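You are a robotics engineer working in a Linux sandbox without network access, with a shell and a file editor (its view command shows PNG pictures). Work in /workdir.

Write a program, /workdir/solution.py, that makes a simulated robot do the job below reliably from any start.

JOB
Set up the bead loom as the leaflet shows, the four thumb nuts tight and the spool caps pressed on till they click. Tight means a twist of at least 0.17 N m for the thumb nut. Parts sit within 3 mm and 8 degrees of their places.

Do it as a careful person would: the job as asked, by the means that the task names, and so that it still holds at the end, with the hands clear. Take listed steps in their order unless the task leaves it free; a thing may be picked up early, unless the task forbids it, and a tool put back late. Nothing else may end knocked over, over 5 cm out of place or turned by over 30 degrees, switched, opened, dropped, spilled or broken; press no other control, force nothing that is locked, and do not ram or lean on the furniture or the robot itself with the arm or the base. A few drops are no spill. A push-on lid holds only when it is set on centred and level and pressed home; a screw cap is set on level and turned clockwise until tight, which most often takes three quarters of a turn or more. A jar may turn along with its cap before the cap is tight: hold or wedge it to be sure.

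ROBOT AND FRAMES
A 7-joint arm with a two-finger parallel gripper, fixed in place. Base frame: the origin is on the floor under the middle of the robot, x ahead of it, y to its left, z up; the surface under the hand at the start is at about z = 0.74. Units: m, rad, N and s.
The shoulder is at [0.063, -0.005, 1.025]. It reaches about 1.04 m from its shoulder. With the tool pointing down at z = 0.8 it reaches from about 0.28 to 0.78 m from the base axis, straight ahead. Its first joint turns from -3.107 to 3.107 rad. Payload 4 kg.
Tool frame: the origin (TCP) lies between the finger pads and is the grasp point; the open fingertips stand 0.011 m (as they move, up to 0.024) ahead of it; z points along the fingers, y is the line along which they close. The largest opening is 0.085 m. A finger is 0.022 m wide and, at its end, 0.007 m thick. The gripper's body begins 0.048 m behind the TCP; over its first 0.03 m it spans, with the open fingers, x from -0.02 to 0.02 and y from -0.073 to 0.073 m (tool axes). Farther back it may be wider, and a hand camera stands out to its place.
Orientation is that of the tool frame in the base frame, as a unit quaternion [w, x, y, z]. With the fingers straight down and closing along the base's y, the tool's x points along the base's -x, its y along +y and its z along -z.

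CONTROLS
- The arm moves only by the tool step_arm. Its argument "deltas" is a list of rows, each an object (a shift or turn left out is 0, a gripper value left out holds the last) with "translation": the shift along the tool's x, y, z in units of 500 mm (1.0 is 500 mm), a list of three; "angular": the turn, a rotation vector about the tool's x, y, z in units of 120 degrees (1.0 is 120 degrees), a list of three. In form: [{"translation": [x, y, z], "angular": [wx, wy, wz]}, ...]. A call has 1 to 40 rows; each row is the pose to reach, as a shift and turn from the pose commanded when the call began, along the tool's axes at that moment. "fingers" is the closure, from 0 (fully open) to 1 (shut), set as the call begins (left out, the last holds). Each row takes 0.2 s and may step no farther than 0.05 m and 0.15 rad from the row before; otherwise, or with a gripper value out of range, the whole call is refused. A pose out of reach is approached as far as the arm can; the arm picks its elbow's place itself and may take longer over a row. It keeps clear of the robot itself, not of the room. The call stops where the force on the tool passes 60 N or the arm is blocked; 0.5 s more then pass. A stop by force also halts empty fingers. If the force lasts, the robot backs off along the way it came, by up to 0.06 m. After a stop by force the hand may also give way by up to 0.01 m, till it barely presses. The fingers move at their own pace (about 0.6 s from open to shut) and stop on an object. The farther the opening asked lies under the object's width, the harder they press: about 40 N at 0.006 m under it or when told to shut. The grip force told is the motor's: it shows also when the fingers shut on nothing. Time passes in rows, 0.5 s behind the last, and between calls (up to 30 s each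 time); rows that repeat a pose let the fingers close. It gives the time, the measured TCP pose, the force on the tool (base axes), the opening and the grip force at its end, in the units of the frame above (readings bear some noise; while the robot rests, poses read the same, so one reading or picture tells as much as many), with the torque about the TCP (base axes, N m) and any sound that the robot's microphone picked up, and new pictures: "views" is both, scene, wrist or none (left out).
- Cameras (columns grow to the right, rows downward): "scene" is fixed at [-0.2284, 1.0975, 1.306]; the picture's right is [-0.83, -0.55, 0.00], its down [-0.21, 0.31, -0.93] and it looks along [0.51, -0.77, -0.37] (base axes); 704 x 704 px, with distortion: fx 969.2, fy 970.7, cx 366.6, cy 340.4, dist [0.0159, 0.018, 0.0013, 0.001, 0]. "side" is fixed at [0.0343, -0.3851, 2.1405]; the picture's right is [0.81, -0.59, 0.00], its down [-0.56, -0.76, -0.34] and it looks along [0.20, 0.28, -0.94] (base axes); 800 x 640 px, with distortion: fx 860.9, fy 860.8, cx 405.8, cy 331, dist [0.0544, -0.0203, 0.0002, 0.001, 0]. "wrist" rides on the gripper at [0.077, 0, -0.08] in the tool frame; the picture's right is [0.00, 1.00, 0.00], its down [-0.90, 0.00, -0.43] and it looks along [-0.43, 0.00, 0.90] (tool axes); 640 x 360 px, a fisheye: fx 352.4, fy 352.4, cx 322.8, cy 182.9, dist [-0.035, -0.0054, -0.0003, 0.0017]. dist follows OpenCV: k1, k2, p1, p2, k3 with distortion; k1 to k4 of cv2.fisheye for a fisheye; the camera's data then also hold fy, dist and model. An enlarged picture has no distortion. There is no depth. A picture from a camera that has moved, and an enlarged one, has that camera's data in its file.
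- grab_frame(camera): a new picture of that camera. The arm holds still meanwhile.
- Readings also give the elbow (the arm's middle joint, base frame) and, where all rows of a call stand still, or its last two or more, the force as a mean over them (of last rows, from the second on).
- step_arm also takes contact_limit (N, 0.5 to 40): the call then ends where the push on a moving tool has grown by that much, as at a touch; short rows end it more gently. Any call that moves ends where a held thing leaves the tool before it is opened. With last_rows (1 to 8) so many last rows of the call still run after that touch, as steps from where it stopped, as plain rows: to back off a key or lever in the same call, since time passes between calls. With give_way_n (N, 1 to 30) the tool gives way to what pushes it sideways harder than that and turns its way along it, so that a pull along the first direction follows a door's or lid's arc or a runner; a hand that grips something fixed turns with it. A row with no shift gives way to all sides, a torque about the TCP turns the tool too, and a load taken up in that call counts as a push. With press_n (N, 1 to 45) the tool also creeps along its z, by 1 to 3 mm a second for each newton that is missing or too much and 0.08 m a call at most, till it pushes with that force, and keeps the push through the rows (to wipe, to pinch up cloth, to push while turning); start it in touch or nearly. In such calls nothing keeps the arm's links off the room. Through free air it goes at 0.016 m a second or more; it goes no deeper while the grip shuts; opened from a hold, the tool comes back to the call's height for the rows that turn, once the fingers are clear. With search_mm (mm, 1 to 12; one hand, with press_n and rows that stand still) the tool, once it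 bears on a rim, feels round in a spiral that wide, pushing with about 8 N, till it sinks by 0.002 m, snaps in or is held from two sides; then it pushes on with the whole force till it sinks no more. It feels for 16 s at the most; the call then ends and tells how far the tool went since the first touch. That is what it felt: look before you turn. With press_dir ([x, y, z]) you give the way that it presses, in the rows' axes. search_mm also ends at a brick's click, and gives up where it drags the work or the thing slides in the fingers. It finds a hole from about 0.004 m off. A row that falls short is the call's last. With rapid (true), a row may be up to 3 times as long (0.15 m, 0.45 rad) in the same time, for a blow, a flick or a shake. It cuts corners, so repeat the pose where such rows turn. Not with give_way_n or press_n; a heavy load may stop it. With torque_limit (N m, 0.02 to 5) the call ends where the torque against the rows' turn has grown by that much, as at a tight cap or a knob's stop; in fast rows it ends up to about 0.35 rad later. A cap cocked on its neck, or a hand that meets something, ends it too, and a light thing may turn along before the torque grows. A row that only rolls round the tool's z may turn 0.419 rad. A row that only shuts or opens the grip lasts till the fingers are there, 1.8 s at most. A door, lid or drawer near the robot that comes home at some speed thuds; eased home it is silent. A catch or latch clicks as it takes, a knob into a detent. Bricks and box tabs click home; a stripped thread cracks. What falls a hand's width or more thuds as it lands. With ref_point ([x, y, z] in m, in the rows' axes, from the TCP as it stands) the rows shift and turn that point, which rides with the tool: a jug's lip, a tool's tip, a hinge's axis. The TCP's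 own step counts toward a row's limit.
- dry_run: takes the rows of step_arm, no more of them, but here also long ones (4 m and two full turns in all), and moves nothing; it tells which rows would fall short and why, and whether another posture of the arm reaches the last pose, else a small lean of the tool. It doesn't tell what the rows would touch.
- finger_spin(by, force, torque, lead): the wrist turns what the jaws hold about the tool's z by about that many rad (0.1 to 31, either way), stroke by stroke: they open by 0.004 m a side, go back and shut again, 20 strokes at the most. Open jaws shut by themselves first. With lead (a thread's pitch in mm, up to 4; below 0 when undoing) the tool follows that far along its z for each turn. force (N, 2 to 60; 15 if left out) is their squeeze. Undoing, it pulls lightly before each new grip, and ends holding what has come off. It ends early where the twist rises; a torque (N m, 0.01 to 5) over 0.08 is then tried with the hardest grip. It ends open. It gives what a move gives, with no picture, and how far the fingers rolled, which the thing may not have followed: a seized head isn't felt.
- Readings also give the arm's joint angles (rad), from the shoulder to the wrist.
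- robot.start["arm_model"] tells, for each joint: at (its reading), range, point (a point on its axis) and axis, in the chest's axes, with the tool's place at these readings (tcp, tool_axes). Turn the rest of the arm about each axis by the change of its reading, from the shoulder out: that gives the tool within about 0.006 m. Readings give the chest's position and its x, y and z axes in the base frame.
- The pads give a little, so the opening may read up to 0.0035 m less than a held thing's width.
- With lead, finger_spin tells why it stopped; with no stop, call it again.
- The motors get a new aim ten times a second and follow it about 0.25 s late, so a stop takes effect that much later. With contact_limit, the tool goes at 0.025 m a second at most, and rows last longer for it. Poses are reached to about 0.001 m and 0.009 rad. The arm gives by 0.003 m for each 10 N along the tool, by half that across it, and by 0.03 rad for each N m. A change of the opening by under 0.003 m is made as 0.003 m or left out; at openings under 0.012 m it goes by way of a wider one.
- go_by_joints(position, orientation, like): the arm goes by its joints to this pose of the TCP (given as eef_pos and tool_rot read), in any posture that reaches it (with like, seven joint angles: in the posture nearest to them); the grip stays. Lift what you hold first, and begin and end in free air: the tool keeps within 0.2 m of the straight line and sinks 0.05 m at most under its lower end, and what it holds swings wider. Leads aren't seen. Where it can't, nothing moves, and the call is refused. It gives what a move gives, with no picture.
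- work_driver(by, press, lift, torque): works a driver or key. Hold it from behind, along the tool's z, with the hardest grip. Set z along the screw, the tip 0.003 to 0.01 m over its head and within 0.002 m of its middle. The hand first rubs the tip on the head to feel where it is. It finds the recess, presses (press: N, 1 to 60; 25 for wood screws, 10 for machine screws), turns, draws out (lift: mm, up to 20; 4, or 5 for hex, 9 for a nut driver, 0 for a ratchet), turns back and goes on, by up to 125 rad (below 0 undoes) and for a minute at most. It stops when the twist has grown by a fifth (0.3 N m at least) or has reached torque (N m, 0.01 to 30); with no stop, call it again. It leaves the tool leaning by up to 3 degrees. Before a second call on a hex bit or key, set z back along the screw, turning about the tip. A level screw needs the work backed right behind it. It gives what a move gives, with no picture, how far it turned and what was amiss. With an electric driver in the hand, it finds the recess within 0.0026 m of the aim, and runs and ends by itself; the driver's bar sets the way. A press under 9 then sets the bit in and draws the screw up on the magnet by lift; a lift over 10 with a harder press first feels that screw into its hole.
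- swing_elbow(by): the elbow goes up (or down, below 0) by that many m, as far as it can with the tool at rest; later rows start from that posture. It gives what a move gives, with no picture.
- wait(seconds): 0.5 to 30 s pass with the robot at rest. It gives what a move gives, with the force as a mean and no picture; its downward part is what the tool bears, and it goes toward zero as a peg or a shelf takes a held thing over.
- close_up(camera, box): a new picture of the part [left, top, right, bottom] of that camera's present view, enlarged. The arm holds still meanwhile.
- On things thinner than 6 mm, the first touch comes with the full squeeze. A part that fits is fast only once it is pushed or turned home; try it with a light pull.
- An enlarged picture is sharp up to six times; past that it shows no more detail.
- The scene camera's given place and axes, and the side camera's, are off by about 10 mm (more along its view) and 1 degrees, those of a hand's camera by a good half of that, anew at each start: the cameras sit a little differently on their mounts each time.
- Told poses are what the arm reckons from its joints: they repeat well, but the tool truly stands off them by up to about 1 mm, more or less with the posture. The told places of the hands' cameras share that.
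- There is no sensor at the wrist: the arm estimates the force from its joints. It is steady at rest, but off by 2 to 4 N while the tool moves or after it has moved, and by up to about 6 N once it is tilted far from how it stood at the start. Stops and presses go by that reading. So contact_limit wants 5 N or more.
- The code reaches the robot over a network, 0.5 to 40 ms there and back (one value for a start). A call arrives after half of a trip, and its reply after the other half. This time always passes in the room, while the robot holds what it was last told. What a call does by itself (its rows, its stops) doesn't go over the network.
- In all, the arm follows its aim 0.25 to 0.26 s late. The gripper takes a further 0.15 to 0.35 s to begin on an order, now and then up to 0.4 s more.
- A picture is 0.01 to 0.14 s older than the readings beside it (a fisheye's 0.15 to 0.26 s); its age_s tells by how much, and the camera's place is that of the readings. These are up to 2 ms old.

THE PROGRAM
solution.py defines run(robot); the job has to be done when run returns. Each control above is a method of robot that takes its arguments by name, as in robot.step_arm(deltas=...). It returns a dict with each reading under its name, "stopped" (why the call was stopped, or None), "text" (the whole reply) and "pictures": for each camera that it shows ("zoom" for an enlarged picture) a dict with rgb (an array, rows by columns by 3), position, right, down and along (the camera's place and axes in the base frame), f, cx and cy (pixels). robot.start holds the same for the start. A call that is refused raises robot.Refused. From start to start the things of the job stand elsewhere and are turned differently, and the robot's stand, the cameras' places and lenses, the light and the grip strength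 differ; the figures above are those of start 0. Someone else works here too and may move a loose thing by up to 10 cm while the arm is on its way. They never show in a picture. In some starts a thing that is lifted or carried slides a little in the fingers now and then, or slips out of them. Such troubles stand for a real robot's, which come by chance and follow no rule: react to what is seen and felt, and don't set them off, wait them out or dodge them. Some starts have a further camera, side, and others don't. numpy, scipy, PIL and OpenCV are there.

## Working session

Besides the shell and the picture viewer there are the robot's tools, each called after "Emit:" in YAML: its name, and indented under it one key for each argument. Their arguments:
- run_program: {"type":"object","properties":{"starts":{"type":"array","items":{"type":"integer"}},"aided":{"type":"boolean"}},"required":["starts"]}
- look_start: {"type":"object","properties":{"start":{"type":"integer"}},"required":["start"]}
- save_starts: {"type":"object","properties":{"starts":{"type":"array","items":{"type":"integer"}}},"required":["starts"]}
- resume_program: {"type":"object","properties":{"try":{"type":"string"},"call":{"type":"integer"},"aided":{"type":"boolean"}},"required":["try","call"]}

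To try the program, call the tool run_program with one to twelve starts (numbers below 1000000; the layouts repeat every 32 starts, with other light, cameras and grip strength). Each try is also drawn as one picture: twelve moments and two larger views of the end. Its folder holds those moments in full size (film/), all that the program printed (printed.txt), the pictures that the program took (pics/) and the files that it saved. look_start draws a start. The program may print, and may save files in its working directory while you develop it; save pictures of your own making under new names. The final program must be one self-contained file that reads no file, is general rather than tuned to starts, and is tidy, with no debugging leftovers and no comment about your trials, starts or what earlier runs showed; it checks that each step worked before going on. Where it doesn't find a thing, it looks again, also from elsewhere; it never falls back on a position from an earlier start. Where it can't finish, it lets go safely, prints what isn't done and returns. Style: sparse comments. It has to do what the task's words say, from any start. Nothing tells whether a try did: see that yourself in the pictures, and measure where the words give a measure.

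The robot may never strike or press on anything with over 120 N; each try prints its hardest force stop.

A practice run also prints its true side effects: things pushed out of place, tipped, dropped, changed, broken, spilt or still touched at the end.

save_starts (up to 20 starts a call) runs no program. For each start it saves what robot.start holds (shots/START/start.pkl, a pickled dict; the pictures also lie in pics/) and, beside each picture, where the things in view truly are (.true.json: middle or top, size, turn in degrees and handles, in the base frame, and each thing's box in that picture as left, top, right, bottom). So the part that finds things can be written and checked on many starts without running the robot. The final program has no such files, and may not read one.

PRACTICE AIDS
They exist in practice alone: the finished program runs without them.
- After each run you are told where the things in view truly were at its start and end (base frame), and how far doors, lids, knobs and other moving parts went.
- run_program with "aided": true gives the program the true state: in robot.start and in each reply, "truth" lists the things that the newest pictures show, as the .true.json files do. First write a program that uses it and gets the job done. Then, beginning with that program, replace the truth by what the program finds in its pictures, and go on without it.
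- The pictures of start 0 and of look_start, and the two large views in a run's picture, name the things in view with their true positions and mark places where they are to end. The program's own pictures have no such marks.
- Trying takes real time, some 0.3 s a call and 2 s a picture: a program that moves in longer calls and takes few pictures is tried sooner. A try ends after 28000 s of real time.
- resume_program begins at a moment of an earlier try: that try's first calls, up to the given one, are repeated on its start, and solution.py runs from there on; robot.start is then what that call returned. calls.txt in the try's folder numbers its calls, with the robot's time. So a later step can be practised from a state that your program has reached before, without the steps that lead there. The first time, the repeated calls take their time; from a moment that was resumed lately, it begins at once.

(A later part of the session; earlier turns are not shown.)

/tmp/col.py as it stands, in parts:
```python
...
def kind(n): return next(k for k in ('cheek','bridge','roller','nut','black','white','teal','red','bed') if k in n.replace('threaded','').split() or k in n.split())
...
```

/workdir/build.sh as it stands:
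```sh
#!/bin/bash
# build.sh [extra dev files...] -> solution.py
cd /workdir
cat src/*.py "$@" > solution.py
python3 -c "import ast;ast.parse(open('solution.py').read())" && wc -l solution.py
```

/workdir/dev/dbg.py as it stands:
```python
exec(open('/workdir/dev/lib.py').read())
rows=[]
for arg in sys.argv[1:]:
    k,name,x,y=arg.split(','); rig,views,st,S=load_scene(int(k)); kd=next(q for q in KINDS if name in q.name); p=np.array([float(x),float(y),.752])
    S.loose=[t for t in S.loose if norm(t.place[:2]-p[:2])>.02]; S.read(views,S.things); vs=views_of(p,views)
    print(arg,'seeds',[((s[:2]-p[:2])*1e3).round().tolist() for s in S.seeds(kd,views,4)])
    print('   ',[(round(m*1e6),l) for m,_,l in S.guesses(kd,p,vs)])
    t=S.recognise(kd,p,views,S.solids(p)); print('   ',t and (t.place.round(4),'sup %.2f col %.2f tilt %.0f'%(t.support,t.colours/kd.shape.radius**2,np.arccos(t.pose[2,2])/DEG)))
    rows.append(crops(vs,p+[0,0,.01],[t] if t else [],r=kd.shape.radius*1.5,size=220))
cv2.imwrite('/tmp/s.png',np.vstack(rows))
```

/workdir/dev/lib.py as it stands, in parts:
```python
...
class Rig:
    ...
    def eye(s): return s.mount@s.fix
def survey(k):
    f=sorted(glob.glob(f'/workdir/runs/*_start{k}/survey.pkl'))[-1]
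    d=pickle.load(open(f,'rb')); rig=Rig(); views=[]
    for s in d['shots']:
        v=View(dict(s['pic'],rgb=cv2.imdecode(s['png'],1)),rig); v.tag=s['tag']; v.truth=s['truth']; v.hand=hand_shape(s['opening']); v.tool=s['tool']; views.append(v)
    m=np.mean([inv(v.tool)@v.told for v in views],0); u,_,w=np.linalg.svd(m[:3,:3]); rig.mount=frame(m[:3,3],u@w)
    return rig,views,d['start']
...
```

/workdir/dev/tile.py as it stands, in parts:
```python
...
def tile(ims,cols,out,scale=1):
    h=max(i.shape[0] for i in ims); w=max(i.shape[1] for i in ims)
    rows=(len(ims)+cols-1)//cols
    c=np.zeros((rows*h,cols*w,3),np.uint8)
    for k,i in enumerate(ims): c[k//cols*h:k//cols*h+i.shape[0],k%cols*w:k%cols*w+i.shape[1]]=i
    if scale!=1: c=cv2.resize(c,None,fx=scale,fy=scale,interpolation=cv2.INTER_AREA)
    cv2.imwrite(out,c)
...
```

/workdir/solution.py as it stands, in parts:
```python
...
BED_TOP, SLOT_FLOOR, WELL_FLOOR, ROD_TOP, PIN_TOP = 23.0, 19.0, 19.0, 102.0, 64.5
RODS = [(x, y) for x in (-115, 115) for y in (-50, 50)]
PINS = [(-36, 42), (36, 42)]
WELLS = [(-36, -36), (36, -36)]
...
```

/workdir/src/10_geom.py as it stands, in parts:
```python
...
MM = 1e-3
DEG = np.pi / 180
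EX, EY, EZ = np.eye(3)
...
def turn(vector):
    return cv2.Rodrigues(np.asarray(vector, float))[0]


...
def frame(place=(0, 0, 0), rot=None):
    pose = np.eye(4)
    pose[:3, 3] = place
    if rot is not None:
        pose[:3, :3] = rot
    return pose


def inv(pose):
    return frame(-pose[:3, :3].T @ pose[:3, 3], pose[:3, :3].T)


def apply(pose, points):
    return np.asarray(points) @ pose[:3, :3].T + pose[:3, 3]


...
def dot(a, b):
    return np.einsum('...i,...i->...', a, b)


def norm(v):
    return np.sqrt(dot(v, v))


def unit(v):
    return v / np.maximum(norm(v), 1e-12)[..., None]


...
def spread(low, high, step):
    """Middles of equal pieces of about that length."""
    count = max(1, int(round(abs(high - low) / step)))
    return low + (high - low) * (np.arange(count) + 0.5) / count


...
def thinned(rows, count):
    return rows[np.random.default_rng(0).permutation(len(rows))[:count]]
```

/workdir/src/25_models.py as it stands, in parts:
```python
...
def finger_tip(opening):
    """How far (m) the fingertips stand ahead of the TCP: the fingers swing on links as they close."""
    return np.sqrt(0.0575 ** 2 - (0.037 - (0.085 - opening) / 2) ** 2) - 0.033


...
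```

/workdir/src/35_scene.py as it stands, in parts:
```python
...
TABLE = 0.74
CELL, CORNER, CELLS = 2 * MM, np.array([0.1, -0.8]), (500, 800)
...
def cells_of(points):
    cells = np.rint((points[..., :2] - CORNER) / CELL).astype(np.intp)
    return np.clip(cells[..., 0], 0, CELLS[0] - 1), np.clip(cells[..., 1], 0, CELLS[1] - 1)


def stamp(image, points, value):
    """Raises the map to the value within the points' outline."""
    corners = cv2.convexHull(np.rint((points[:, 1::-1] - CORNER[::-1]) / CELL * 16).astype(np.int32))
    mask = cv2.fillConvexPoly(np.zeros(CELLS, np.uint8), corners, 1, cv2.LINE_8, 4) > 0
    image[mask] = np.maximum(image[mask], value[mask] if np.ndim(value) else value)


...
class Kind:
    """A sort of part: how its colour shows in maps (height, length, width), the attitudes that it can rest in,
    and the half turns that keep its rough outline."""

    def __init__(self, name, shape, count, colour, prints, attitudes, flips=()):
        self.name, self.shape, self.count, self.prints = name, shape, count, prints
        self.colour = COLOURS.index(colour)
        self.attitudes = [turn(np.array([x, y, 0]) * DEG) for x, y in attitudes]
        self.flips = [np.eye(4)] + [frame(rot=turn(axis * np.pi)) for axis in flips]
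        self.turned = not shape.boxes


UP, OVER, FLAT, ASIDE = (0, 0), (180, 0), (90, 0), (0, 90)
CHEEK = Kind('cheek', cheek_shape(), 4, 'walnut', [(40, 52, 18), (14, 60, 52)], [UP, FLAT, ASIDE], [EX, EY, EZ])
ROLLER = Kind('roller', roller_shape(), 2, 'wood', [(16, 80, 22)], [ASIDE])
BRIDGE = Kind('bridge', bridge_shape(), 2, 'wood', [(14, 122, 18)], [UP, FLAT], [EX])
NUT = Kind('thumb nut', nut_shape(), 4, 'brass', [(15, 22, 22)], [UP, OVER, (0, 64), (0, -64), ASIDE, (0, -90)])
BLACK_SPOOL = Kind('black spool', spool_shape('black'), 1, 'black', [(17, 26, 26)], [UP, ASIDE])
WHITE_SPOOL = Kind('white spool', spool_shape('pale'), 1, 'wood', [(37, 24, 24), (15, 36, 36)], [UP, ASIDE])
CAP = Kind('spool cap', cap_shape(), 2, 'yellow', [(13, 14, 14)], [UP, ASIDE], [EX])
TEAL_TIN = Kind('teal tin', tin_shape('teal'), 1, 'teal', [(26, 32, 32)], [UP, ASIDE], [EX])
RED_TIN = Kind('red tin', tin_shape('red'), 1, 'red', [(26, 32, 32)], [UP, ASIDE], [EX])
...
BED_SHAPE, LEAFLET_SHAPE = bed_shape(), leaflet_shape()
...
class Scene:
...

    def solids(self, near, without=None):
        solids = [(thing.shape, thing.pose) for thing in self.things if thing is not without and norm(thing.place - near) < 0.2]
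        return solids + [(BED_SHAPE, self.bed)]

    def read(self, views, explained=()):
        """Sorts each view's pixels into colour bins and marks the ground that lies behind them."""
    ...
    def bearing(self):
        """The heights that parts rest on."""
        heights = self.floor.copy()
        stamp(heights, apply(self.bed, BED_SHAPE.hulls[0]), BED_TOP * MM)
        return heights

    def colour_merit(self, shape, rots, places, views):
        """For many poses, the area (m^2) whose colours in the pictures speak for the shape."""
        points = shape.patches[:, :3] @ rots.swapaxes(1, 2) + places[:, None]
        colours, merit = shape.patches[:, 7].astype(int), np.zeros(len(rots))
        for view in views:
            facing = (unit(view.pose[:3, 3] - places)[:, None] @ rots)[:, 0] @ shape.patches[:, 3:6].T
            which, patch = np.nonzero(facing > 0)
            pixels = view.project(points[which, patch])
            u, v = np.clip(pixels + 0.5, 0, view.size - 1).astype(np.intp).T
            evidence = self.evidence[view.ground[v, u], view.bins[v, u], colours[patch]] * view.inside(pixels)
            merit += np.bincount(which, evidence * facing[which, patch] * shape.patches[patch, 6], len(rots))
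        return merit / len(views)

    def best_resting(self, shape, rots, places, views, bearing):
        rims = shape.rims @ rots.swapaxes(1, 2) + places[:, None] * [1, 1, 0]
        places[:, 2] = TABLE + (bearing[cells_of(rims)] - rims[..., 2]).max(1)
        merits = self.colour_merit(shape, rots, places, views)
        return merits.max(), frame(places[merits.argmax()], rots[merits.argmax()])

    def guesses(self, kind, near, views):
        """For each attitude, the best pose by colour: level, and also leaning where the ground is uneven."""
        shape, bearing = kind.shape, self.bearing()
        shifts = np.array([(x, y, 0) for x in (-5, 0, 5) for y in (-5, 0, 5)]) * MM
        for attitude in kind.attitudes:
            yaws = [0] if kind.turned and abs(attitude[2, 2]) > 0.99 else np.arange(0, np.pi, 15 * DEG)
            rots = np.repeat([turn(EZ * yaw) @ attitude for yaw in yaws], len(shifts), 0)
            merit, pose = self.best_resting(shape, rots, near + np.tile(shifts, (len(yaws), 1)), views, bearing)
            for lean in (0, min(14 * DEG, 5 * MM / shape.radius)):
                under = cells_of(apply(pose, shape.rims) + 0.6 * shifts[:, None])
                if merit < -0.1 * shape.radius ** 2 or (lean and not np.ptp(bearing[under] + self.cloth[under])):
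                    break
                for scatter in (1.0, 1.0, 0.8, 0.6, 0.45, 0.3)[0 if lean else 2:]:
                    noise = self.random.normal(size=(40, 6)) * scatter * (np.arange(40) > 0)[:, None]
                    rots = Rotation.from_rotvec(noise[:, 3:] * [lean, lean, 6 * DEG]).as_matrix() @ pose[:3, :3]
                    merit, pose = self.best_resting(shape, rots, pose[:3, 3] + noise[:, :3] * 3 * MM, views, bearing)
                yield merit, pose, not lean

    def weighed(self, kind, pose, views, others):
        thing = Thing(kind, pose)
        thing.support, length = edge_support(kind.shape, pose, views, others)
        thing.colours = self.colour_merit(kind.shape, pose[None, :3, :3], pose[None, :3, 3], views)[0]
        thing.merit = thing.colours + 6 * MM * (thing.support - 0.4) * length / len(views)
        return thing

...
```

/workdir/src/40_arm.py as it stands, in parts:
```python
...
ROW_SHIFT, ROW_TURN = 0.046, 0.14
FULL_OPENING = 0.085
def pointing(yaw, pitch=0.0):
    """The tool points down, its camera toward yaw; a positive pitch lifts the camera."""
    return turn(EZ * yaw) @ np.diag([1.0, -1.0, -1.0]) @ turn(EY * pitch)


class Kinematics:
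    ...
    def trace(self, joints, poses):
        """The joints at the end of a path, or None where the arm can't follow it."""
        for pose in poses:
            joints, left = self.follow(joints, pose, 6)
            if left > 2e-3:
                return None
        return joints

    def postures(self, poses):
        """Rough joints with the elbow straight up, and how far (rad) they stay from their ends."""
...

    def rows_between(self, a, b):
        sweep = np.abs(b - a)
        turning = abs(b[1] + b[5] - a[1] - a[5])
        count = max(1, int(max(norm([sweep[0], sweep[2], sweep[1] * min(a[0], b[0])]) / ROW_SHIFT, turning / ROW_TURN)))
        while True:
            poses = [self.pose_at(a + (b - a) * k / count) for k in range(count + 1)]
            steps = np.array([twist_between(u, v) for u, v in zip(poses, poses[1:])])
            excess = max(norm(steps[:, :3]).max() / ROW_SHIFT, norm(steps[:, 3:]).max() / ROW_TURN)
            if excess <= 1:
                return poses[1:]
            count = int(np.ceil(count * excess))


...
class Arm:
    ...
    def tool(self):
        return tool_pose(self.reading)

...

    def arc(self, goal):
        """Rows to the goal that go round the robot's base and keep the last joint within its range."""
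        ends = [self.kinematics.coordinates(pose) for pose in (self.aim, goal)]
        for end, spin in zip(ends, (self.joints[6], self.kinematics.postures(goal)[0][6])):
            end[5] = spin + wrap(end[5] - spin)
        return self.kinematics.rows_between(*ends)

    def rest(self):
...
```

```bash
cd /workdir && python3 - <<'E'
s=open('src/35_scene.py').read()
s=s.replace('''    def best_resting(self, shape, rots, places, views, bearing):
        rims = shape.rims @ rots.swapaxes(1, 2) + places[:, None] * [1, 1, 0]
        places[:, 2] = TABLE + (bearing[cells_of(rims)] - rims[..., 2]).max(1)
        merits = self.colour_merit(shape, rots, places, views)
''','''    def best_pose(self, shape, rots, places, views, bearing):
        if bearing is not None:
            rims = shape.rims @ rots.swapaxes(1, 2) + places[:, None] * [1, 1, 0]
            places[:, 2] = TABLE + (bearing[cells_of(rims)] - rims[..., 2]).max(1)
        merits = self.colour_merit(shape.patches, rots, places, views)
''')
s=s.replace("merit, pose = self.best_resting(shape, rots, near","merit, pose = self.best_pose(shape, rots, near")
s=s.replace('''                for scatter in (1.0, 1.0, 0.8, 0.6, 0.45, 0.3)[0 if lean else 2:]:
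''','''                for scatter in (1.0, 1.0, 0.8, 0.6, 0.5, 0.4, 0.3, 0.2) if lean else (1.0, 0.6, 0.4):
''')
s=s.replace('''                    merit, pose = self.best_resting(shape, rots, pose[:3, 3] + noise[:, :3] * 3 * MM, views, bearing)
''','''                    floor = None if lean and scatter < 0.7 else bearing
                    merit, pose = self.best_pose(shape, rots, pose[:3, 3] + noise[:, :3] * 2.5 * MM, views, floor)
''')
s=s.replace('''    def colour_merit(self, shape, rots, places, views):
        """For many poses, the area (m^2) whose colours in the pictures speak for the shape."""
        points = shape.patches[:, :3] @ rots.swapaxes(1, 2) + places[:, None]
        colours, merit = shape.patches[:, 7].astype(int), np.zeros(len(rots))
        for view in views:
            facing = (unit(view.pose[:3, 3] - places)[:, None] @ rots)[:, 0] @ shape.patches[:, 3:6].T''','''    def colour_merit(self, patches, rots, places, views):
        """For many poses, the area (m^2) of the patches whose colours the pictures bear out."""
        points = patches[:, :3] @ rots.swapaxes(1, 2) + places[:, None]
        colours, merit = patches[:, 7].astype(int), np.zeros(len(rots))
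        for view in views:
            facing = (unit(view.pose[:3, 3] - places)[:, None] @ rots)[:, 0] @ patches[:, 3:6].T''')
s=s.replace("facing[which, patch] * shape.patches[patch, 6]","facing[which, patch] * patches[patch, 6]")
s=s.replace("self.colour_merit(kind.shape, pose[None","self.colour_merit(kind.shape.face, pose[None")
s=s.replace("self.flips = [np.eye(4)] + [frame(rot=turn(axis * np.pi)) for axis in flips]","self.flips = [np.eye(4)] + [frame(rot=turn(flip * np.pi)) for flip in flips]")
s=s.replace("[(13, 14, 14)], [UP, ASIDE], [EX])","[(13, 14, 14)], [UP, ASIDE], [EX * k / 4 for k in range(1, 8)])")
s=s.replace("and the half turns that keep its rough outline","and the turns (in half turns) that keep its rough outline")
open('src/35_scene.py','w').write(s)
s=open('src/10_geom.py').read()
s=s.replace('''    return rows[np.random.default_rng(0).permutation(len(rows))[:count]]''','''    """That many of the rows, evenly spread."""
    return rows[np.argsort(np.arange(len(rows)) * 0.618034 % 1)[:count]]''')
open('src/10_geom.py','w').write(s)
E
sed -i 's/np.array(\[float(x),float(y),.752\])/np.array([float(x),float(y),.752])/; s/p+\[0,0,.01\]/t.place if t else p/' dev/dbg.py
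python3 - <<'E' > /tmp/args
import pickle
for k,n in ((9,'red'),(11,'teal'),(13,'teal')):
    t=[t for t in pickle.load(open(f'/workdir/runs/008_start{k}/survey.pkl','rb'))['start']['truth'] if n in t['name']][0]; print('%d,%s,%.3f,%.3f'%(k,n,*t['centre'][:2]))
E
python3 dev/dbg.py $(cat /tmp/args) 0,cheek,0.548,0.438 12,cap,0.356,-0.163
```

```text
9,red,0.336,0.280 seeds [[0.0, -2.0], [-2.0, 24.0], [2.0, -28.0], [-26.0, 0.0]]
    [(105, True), (146, False), (2, True)]
    (array([0.3348, 0.2793, 0.7537]), 'sup 0.49 col 0.26 tilt 9')
11,teal,0.340,0.303 seeds [[-2.0, -1.0], [-0.0, 25.0]]
    [(324, True), (428, False), (191, True)]
    (array([0.3415, 0.3024, 0.7576]), 'sup 0.64 col 0.84 tilt 31')
13,teal,0.388,0.331 seeds [[-2.0, 1.0]]
    [(397, True), (482, False), (234, True), (410, False)]
    (array([0.3884, 0.331 , 0.7583]), 'sup 0.57 col 1.02 tilt 30')
0,cheek,0.548,0.438 seeds [[-2.0, -8.0], [10.0, -40.0], [-22.0, 20.0], [-36.0, -12.0], [0.0, -0.0], [-12.0, -32.0], [12.0, 32.0], [22.0, -26.0]]
    [(971, True), (1774, True), (1798, False), (964, True)]
    (array([0.5486, 0.4389, 0.7483]), 'sup 0.83 col 1.08 tilt 89')
12,cap,0.356,-0.163 seeds [[0.0, -1.0]]
    [(142, True), (162, True)]
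    (array([ 0.3545, -0.1632,  0.7469]), 'sup 0.59 col 1.44 tilt 90')
```

```bash
cd /workdir && cat > src/50_space.py <<'E'


# ---------------------------------------------------------------- room for the hand

LEVELS = np.r_[0:14, 14:60:2, 60:124:4, 124:340:12] * MM


def hand_points(opening):
    """Points of the hand and wrist in the tool frame, each with the room that it needs."""
    gap, tip = opening / 2 / MM, finger_tip(opening) / MM
    knuckle = 64 + 0.24 * gap
    halves = [((-11, -5.5, 0, 5.5, 11), (gap, gap + 7), tip - np.array([0, 5, 11, 18, 26]), [1.2]),
              ((-7.5, 0, 7.5), [gap + 13.5], tip - np.array([6, 12, 20, 30]), [1.2]),
              ((-14, 0, 14), (gap + 6, gap + 19), (tip - 37, tip - 48), [3]),
              ((-14, 0, 14), (gap + 26, gap + 33), (tip - 42, tip - 55), [3]),
              ((-19, 19), (6, gap / 2 + 11, gap + 16), (tip - 42, tip - 55), [3]),
              ((-11, 11), (knuckle - 14, knuckle), (tip - 60, tip - 75, -72, -94), [5]),
              ((-20, 20), (7, 24, 42), (-48, -65, -82, -100), [6]),
              ((69.5, 81.5, 93.5), [12], (-86, -101, -116), [7]),
              ((40, 55), [10], (-110, -125), [8]),
              ((-54, -38), (5, 16), (-83, -101, -119), [7]),
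              ((55, 76), (11, 28, 44), (-141, -165), [9])]
    points = np.array([point for half in halves for point in itertools.product(*half)], float)
    rings = [(r * np.cos(a), r * np.sin(a), z, 12) for a in np.arange(8) * np.pi / 4
             for r, z in zip([37] * 6 + [50] * 2, (-102, -125, -150, -180, -215, -250, -285, -330))]
    return np.vstack([points, points * [1, -1, 1, 1], rings]) * MM


class Space:
    """For each height, how far each cell lies from the nearest thing that stands higher."""

    def __init__(self, scene, without=None):
        heights = np.maximum(scene.floor, scene.clutter)
        for shape, pose in scene.solids(without=without):
            for hull in shape.hulls:
                points = apply(pose, hull)
                stamp(heights, points, points[:, 2].max() - TABLE)
        if scene.leaflet is not None:
            board, normal = apply(scene.leaflet, LEAFLET_SHAPE.hulls[0]), scene.leaflet[:3, 0]
            cells = np.moveaxis(np.indices(CELLS), 0, -1) * CELL + CORNER
            slope = ((cells - scene.leaflet[:2, 3]) @ normal[:2] + 4 * MM) / -normal[2]
            top = board[:, 2].max() - TABLE + 10 * MM
            stamp(heights, np.vstack([board, board + 0.15 * normal]), np.minimum(slope + 2 * MM, top))
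        self.gaps = np.zeros((len(LEVELS), *CELLS), np.uint8)
        for gaps, level in zip(self.gaps, LEVELS):
            free = (heights <= level + 0.2 * MM).astype(np.uint8)
            gaps[:] = np.minimum(cv2.distanceTransform(free, cv2.DIST_L2, 5), 63) * 4

    def gap(self, points):
        level = np.searchsorted(LEVELS, points[..., 2] - TABLE, 'right') - 1
        return self.gaps[(level.clip(0), *cells_of(points))] * (level >= 0) * (CELL / 4)

    def room(self, tools, points, under=0.0):
        """For each tool pose, the least room to spare beside the points, were they that much lower."""
        places = points[:, :3] @ tools[:, :3, :3].swapaxes(1, 2) + tools[:, None, :3, 3]
        places[..., 2] -= points[:, 3] + np.reshape(under, (-1, 1))
        return (self.gap(places) - points[:, 3]).min(1)
E
cat > src/55_plan.py <<'E'


# ---------------------------------------------------------------- choosing grasps, places and ways

def frames(places, rots):
    poses = np.tile(np.eye(4), (len(places), 1, 1))
    poses[:, :3, :3], poses[:, :3, 3] = rots, places
    return poses


def turns(axis, angles):
    return Rotation.from_rotvec(np.asarray(angles)[:, None] * axis).as_matrix()


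def spins(angles, axis=EZ):
    return frames(np.zeros((len(angles), 3)), turns(axis, angles))


def seat_at(x, y, z, rot=None):
    return frame(np.array([x, y, z]) * MM, rot)


class Grip:
    """Two opposite sides of a part: the axis between them, their distance, and where (mm) the pads can bear."""

    def __init__(self, axis, width, x=(0, 0), y=(0, 0), z=(0, 0)):
        self.axis, self.width = axis, width * MM
        flat = sum(low < high for low, high in (x, y, z)) > 1
        self.points = np.array(list(itertools.product(*(spread(*ends, 3 if flat else 1) for ends in (x, y, z))))) * MM


class Handling:
    """How a kind is held and fitted. The first grip is the one for fitting, with the fingertips at tip (mm) in
    the part's frame; travel is the way from the mouth to the seat. rests tells, for the sides that it can rest
    on, how many moves it then still needs; it falls onto such a side from a lean of up to settles degrees."""

    def __init__(self, seats, travel, grips, tip, rests, settles, alike, approach=-EZ):
        self.seats, self.travel, self.grips, self.rests = seats, travel * MM, grips, rests
        self.width, self.settles, self.alike = grips[0].width, settles * DEG, alike
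        rot = np.array([np.cross(EY, approach), EY, approach]).T
        self.grasp = frame(np.array(tip) * MM - finger_tip(self.width) * approach, rot)


ROUND = spins(np.arange(0, 360, 5) * DEG)
EITHER_END = np.vstack([ROUND, ROUND @ frame(rot=turn(EX * np.pi))])
ENDS_APART = [(-EZ, 0), (EX, 1), (-EX, 1), (EY, 1), (-EY, 1), (EZ, 2)]
CHEEK_TOP = SLOT_FLOOR + 60


def spool_handling(pin):
    return Handling([seat_at(*pin, BED_TOP + 16)], PIN_TOP - BED_TOP,
                    [Grip(EY, 26.5, z=(-15, 15)), Grip(EZ, 32, (-9, 9), (-9, 9))], (0, 0, -2),
                    ENDS_APART[:5] + [(EZ, 0)], 14, EITHER_END)


def tin_handling(well):
    return Handling([seat_at(*well, WELL_FLOOR + 11)], BED_TOP - WELL_FLOOR,
                    [Grip(EY, 38.2, z=(-10, 10)), Grip(EZ, 22, (-12, 12), (-12, 12))], (0, 0, -3), ENDS_APART, 20, ROUND)


# In the leaflet's order.
HANDLING = {
    CHEEK: Handling([seat_at(x + 10 * np.sign(x), y, CHEEK_TOP - 30, turn(EZ * np.pi * (x < 0))) for x, y in RODS],
                    ROD_TOP - SLOT_FLOOR,
                    [Grip(EY, 16, x=(-24, 24), z=(-28, 28)), Grip(EX, 52, y=(-7.5, 7.5), z=(-28, 28)),
                     Grip(EZ, 60, (-24, 6), (-7.5, 7.5))], (-4, 0, 8), ENDS_APART, 0, spins([0.0])),
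    ROLLER: Handling([seat_at(x, 0, CHEEK_TOP - 12, turn(EY * -90 * DEG) @ turn(EX * 90 * DEG)) for x in (-137, 137)], 16,
                     [Grip(EY, 22, z=(-20, 20))], (-6, 0, 0), [(side, 0) for side in (EX, -EX, EY, -EY)], 0, EITHER_END, -EX),
    BRIDGE: Handling([seat_at(x, 0, CHEEK_TOP + 6, turn(EZ * 90 * DEG)) for x in (-115, 115)], ROD_TOP - CHEEK_TOP,
                     [Grip(EY, 18, x=(-24, 24), z=(-6, 6)), Grip(EZ, 16, (-24, 24), (-3, 3))], (0, 0, -3),
                     ENDS_APART[:1] + ENDS_APART[3:], 5, spins([0, np.pi])),
    NUT: Handling([seat_at(*rod, CHEEK_TOP + 20) for rod in RODS], ROD_TOP - CHEEK_TOP - 12,
                  [Grip(EY, 25.8, z=(-1, 7)), Grip(EZ, 16, (-6, 6), (-6, 6))], (0, 0, -1.5), ENDS_APART, 18, ROUND),
    BLACK_SPOOL: spool_handling(PINS[0]),
    WHITE_SPOOL: spool_handling(PINS[1]),
    CAP: Handling([seat_at(*pin, BED_TOP + 39) for pin in PINS], PIN_TOP - BED_TOP - 32,
                  [Grip(EY, 16, z=(-7, 4)), Grip(EZ, 14, (-4.5, 4.5), (-4.5, 4.5))], (0, 0, -3.5), ENDS_APART, 20, ROUND),
    TEAL_TIN: tin_handling(WELLS[0]),
    RED_TIN: tin_handling(WELLS[1])}

CLEARANCES = np.array([12, 8, 5]) * MM
RELEASE = 8 * MM


class Grasp:
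    """pose is the part's pose, and hold the tool's pose in that frame. down is the tool's pose for setting it down."""

    def __init__(self, pose, hold, width, opening, worth, down=None):
        self.pose, self.hold, self.width, self.opening, self.worth, self.down = pose, hold, width, opening, worth, down


def way_out(tools):
    """Upward, but square to the line along which the fingers close."""
    closing = tools[..., :3, 1]
    return unit(EZ - closing * closing[..., 2:])


def raised(tools, ways):
    return frames(tools[:, :3, 3] + ways, tools[:, :3, :3])


def lean_of(tools):
    return np.arccos(np.clip(-tools[..., 2, 2], -1, 1))


class Planner:
    def __init__(self, kinematics, scene, random, without=None):
        self.kinematics, self.scene, self.random = kinematics, scene, random
        self.space = Space(scene, without)

    def ease(self, tools, rise):
        """How well (0 to 1) the arm reaches the poses and the air above them; below 0 where it doesn't."""
        room = np.minimum(*(self.kinematics.postures(poses)[1] for poses in (tools, raised(tools, rise * EZ))))
        return np.minimum(room - 0.03, 0.3) / 0.3

    def access(self, tools, width):
        """The worth of closing the fingers at each pose (-inf where there's no room), and the opening to come with."""
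        worth, openings = np.full(len(tools), -np.inf), np.zeros(len(tools))
        ease = self.ease(tools, 0.07)
        free = np.flatnonzero(ease > 0)
        free = free[self.space.room(tools[free], hand_points(width)) > 0]
        for clearance in CLEARANCES:
            points = hand_points(width + clearance)
            room = np.min([self.space.room(raised(tools[free], rise * way_out(tools[free])), points) for rise in (0, 0.015, 0.04)], 0)
            value = np.where(room > 0, np.minimum(room, 4 * MM) / (3 * MM) + clearance / (5 * MM) + ease[free], -np.inf)
            openings[free[value > worth[free]]] = width + clearance
            worth[free] = np.maximum(worth[free], value)
        return worth - (lean_of(tools) / (50 * DEG)) ** 2, openings

    def seating(self, kind, seats, hold):
        """The best of the seats for a part that is held so: worth, seat, and the part's pose in the bed's frame."""
        handling, best = HANDLING[kind], (-np.inf, None, None)
        for seat in seats:
            poses = seat @ handling.alike
            tools = self.scene.bed @ poses @ hold
            leans = lean_of(tools)
            poses, tools = (array[leans < min(leans.min() + 2 * DEG, 30 * DEG)] for array in (poses, tools))
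            if len(tools):
                room = self.space.room(tools, hand_points(handling.width + RELEASE))
                ease = self.ease(tools, handling.travel + 0.02)
                joints = self.kinematics.postures(tools)[0]
                worth = np.minimum(room, 10 * MM) / (5 * MM) + ease - 0.15 * np.abs(joints[:, 6])
                worth[(room < -MM) | (ease < 0)] = -np.inf
                if worth.max() > best[0]:
                    best = worth.max(), seat, poses[worth.argmax()]
        return best

    def fitting_grasp(self, thing, seats):
        """A grasp with which the part can go straight to one of the seats, or None."""
        handling, best = HANDLING[thing.kind], None
        poses = thing.pose @ handling.alike
        for side, along, back in itertools.product((0, np.pi), (0, -3, 3), (0, 2)):
            hold = handling.grasp @ frame(np.array([along, 0, -back]) * MM, turn(EZ * side))
            if along and thing.kind.turned and thing.kind is not ROLLER:
                continue
            tools = poses @ hold
            worth, openings = self.access(tools, handling.width)
            worth += self.seating(thing.kind, seats, hold)[0] - 0.2 * abs(along) - 0.4 * back
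            worth -= 0.15 * np.abs(self.kinematics.postures(tools)[0][:, 6]) + 3 * np.abs(tools[:, 2, 1])
            worth[lean_of(tools) > 45 * DEG] = -np.inf
            k = np.argmax(worth + 0.05 * self.random.random(len(worth)))
            if worth[k] > (best.worth if best else -np.inf):
                best = Grasp(poses[k], hold, handling.width, openings[k], worth[k])
        return best

    def holds(self, thing, grip, count):
        """Random ways to take the part by that grip: the part's poses, the tool's in them, and how well they hold."""
        random, axis = self.random, thing.pose[:3, 2]
        yaws = random.uniform(0, 2 * np.pi, count) * thing.kind.turned
        if thing.kind.turned and abs(axis[2]) < 0.99:
            yaws[::2] = np.arctan2(thing.pose[2, 1], thing.pose[2, 0])
        poses = thing.pose @ spins(yaws)
        closing, down = grip.axis * random.choice([-1, 1], (count, 1)), -poses[:, 2, :3]
        down = unit(down - closing * dot(down, closing)[:, None])
        lean = random.uniform(-62, 62, (count, 1)) * DEG
        z = down * np.cos(lean) + np.cross(closing, down) * np.sin(lean)
        x = np.cross(closing, z)
        tips = random.choice(grip.points, count) + (x * random.uniform(-9, 9, (count, 1)) + z * random.uniform(0, 14, (count, 1))) * MM
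        depth = dot(tips, z)[:, None] - z @ grip.points.T
        inside = np.minimum(11 * MM - np.abs(x @ grip.points.T - dot(tips, x)[:, None]), np.minimum(depth, 37 * MM - depth))
        bearing = np.clip(inside / (4 * MM), 0, 1).sum(1)
        sunk = (dot(tips, z)[:, None] - z @ thing.shape.rims.T).max(1)
        keep = (bearing > 2.5) & (np.abs(dot(closing, poses[:, 2, :3])) < 0.6) & ((sunk < 38 * MM) | (np.abs(lean[:, 0]) > 9))
        holds = frames(tips - finger_tip(grip.width) * z, np.stack([x, closing, z], -1))
        worth = 2.5 * np.minimum(bearing, 8) / 8 - norm(tips - 8 * MM * z) / 0.04 - 3 * np.abs(dot(closing, poses[:, 2, :3]))
        return poses[keep], holds[keep], worth[keep]

    def landings(self, thing, holds, width):
        """For each hold, the best way to set the part down: worth, pitch, the TCP's height and the moves left."""
        handling, hand = HANDLING[thing.kind], hand_points(width)
        best = np.tile([-np.inf, 0, 0, 0], (len(holds), 1))
        for (side, moves), share in itertools.product(handling.rests, (0, 0.5, 1)):
            down = side @ holds[:, :3, :3]
            upright = np.arctan2(-down[:, 0], down[:, 2])
            pitch = upright - np.sign(upright) * np.minimum(np.abs(upright), share * handling.settles)
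            fits = np.flatnonzero((np.abs(down[:, 1]) < 0.01) & (pitch > -46 * DEG) & (pitch < 60 * DEG))
            pitch = pitch[fits]
            down = np.stack([-np.sin(pitch), 0 * pitch, np.cos(pitch)], -1)
            inward = (holds[fits, :3, :3] @ down[..., None])[..., 0]
            part = (inward @ thing.shape.rims.T).max(1) - dot(inward, holds[fits, :3, 3])
            drop = np.maximum((down @ hand[:, :3].T + hand[:, 3]).max(1) + 0.3 * MM - part, 0)
            worth = -12 * moves - drop / (1.5 * MM) - 1.5 * share ** 2 - (pitch / (50 * DEG)) ** 2
            better = (worth > best[fits, 0]) & (drop < (1 * MM if thing.kind is CHEEK else 5 * MM))
            best[fits[better]] = np.stack([worth, pitch, part + drop, moves + 0 * pitch], -1)[better]
        return best

    def spot(self, thing, hold, width, pitch, height, moves):
        """The tool's pose for setting the part down in a free place, or None."""
        random, count, scene = self.random, 6000, self.scene
        radius, azimuth = random.uniform(0.36, 0.7, count), random.uniform(-75, 75, count) * DEG
        places = np.stack([radius * np.cos(azimuth), radius * np.sin(azimuth), 0 * radius], -1)
        floors = scene.floor[cells_of(places[:, None] + (thing.shape.radius + 12 * MM) * ROUND[::6, :3, 0])]
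        places[:, 2] = TABLE + floors.max(1)
        free = self.space.gap(places + 1.5 * MM * EZ) - thing.shape.radius
        keep = (np.ptp(floors, axis=1) == 0) & (free > 10 * MM) & (places[:, 0] > scene.front + 0.07) & (np.abs(places[:, 1]) < 0.6)
        places, free = np.repeat(places[keep][:600], 4, 0), np.repeat(free[keep][:600], 4)
        rots = turns(EZ, random.uniform(0, 2 * np.pi, len(places))) @ pointing(0, pitch)
        tools = frames(places - (rots @ inv(hold)[:3, 3]) * [1, 1, 0] + (height + 0.2 * MM) * EZ, rots)
        room, ease = self.space.room(tools, hand_points(width + RELEASE)), self.ease(tools, 0.07)
        worth = np.minimum(free, 0.05) / 0.015 + np.minimum(room, 0.02) / 0.01 + 2 * ease - norm(places - thing.place) / 0.25
        worth += np.minimum(places[:, 0] - scene.front, 0.15) / 0.08
        top = (rots @ hold[2, :3]) * [1, 1, 0] * (moves == 1)
        after = frames(places + 0.04 * EZ, turns(EZ, np.arctan2(-top[:, 1], -top[:, 0])) @ pointing(0, 45 * DEG * (moves == 1)))
        worth += 2 * self.ease(after, 0.07) + np.minimum(self.space.room(after, hand_points(width + RELEASE)), 0.01) / 0.005
        worth[(room < 2 * MM) | (ease < 0)] = -np.inf
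        return tools[worth.argmax()] if np.isfinite(worth).any() else None

    def moving_grasp(self, thing):
        """A grasp with which the part can be set down elsewhere, as near to upright as it can get, or None."""
        options = []
        for grip in HANDLING[thing.kind].grips:
            poses, holds, worth = self.holds(thing, grip, 12000)
            landings = self.landings(thing, holds, grip.width)
            access, openings = self.access(poses @ holds, grip.width)
            worth += access + landings[:, 0]
            options += [(Grasp(poses[k], holds[k], grip.width, openings[k], worth[k]), landings[k, 1:])
                        for k in np.argsort(-worth)[:6] if np.isfinite(worth[k])]
        for grasp, landing in sorted(options, key=lambda option: -option[0].worth):
            grasp.down = self.spot(thing, grasp.hold, grasp.width, *landing)
            if grasp.down is not None:
                return grasp
        return None

    def vantages(self, arm, target, earlier):
        """Tool poses, the best first, from which the camera sees the target from a new side."""
        random, count = self.random, 5000
        azimuth = np.arctan2(target[1], target[0])
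        leans = random.normal(size=(count, 3)) * [6, 4, 0] - EY * random.uniform(0, 45, (count, 1)) * (random.random((count, 1)) < 0.5)
        rots = turn(EZ * azimuth) @ turns(leans * DEG, np.ones(count)) @ turns(EZ, random.uniform(-np.pi, np.pi, count)) @ pointing(0)
        local = unit(np.stack([random.uniform(-0.55, 0.55, count), random.uniform(-0.3, 0, count), np.ones(count)], -1))
        sights, distance = (rots @ arm.eye[:3, :3] @ local[..., None])[..., 0], random.uniform(0.17, 0.36, count)
        eyes = target - sights * distance[:, None]
        tools = frames(eyes - rots @ arm.eye[:3, 3], rots)
        joints, ease = self.kinematics.postures(tools)[0], self.ease(tools, 0.01)
        rows = np.maximum(norm(tools[:, :3, 3] - arm.tool[:3, 3]) / ROW_SHIFT, np.abs(joints - arm.joints)[:, 4:].max(1) / ROW_TURN)
        cost = 0.2 * rows + distance / 0.025 - ease + 3 * np.abs(np.arccos(-sights[:, 2]) - 30 * DEG)
        keep = (ease > 0.1) & (sights[:, 2] < -0.6)
        for view in earlier:
            keep &= sights @ unit(target - view.pose[:3, 3]) < np.cos(38 * DEG)
        order = np.flatnonzero(keep)[np.argsort(cost[keep])]
        for k in order[self.space.room(tools[order], hand_points(FULL_OPENING), 0.02) > 0.015]:
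            yield tools[k], eyes[k]

    def route(self, arm, goal, points):
        """Rows that bring the tool to the goal clear of everything, or None."""
        kinematics = self.kinematics
        first, last = arm.ends(goal)
        margins = [min(0.012, self.space.room(pose[None], points)[0] - 2 * MM) for pose in (arm.aim, goal)]
        for lift, radius in [(None, None)] + sorted(itertools.product((0, 0.03, 0.06, 0.1, 0.15, 0.22, 0.3), (1.0, 0.75, 0.65, 0.55)),
                                                    key=lambda way: way[0] + 0.1 * (1 - way[1])):
            stops = [first, last]
            if lift is not None:
                stops[1:1] = [np.r_[min(end[0], radius), end[1], max(first[2], last[2]) + lift, end[3:]] for end in stops]
            legs = [(a, b) for a, b in zip(stops, stops[1:]) if norm(a - b) > 1e-6] or [(first, last)]
            fine = np.array([pose for a, b in legs for pose in kinematics.rows_between(a, b, 0.4)])
            off = np.array([norm((fine[:, :3, 3] - end[:3, 3]) * [1, 1, 0]) + norm(fine[:, :3, 0] - end[:3, 0]) * 0.1 for end in (arm.aim, goal)])
            needed = np.minimum(np.min(np.array(margins)[:, None] + 0.3 * off, 0), 0.012)
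            if (self.space.room(fine, points, np.minimum(0.5 * off.min(0), 0.02)) >= needed).all():
                rows = [pose for a, b in legs for pose in kinematics.rows_between(a, b)]
                if kinematics.trace(arm.joints, rows) is not None:
                    return rows
        return None
E
python3 - <<'E'
s=open('/workdir/src/40_arm.py').read()
s=s.replace('''    def rows_between(self, a, b):''','''    def rows_between(self, a, b, share=1.0):''')
s=s.replace('''turning / ROW_TURN)))
''','''turning / ROW_TURN) / share))
''')
s=s.replace('''norm(steps[:, 3:]).max() / ROW_TURN)
''','''norm(steps[:, 3:]).max() / ROW_TURN) / share
''')
s=s.replace('''    def arc(self, goal):
        """Rows to the goal that go round the robot's base and keep the last joint within its range."""
''','''    def ends(self, goal):
        """The coordinates of here and of the goal, such that the last joint stays within its range between them."""
''')
s=s.replace('''        return self.kinematics.rows_between(*ends)
''','''        return ends
''')
open('/workdir/src/40_arm.py','w').write(s)
s=open('/workdir/src/35_scene.py').read()
s=s.replace('''    def solids(self, near, without=None):
        solids = [(thing.shape, thing.pose) for thing in self.things if thing is not without and norm(thing.place - near) < 0.2]
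        return solids + [(BED_SHAPE, self.bed)]
''','''    def solids(self, near=None, without=None):
        things = [thing for thing in self.things if thing is not without and (near is None or norm(thing.place - near) < 0.2)]
        return [(thing.shape, thing.pose) for thing in things] + [(BED_SHAPE, self.bed)] * (self.bed is not None)
''')
open('/workdir/src/35_scene.py','w').write(s)
E
sed -i 's/arm.follow(arm.arc(\(.*\)), \([23]\))/arm.follow(K.rows_between(*arm.ends(\1)), \2)/' dev/x_survey.py; grep -n rows_between dev/x_survey.py; ./build.sh dev/x_survey.py
```

```text
13:            ok = arm.follow(K.rows_between(*arm.ends(K.pose_at([0.52, az * DEG, 1.10, 0, 0, yaw]))), 2)
24:        if not arm.follow(K.rows_between(*arm.ends(T)), 3): print('short', yaw, arm.reading['text'][:300])
1539 solution.py
```

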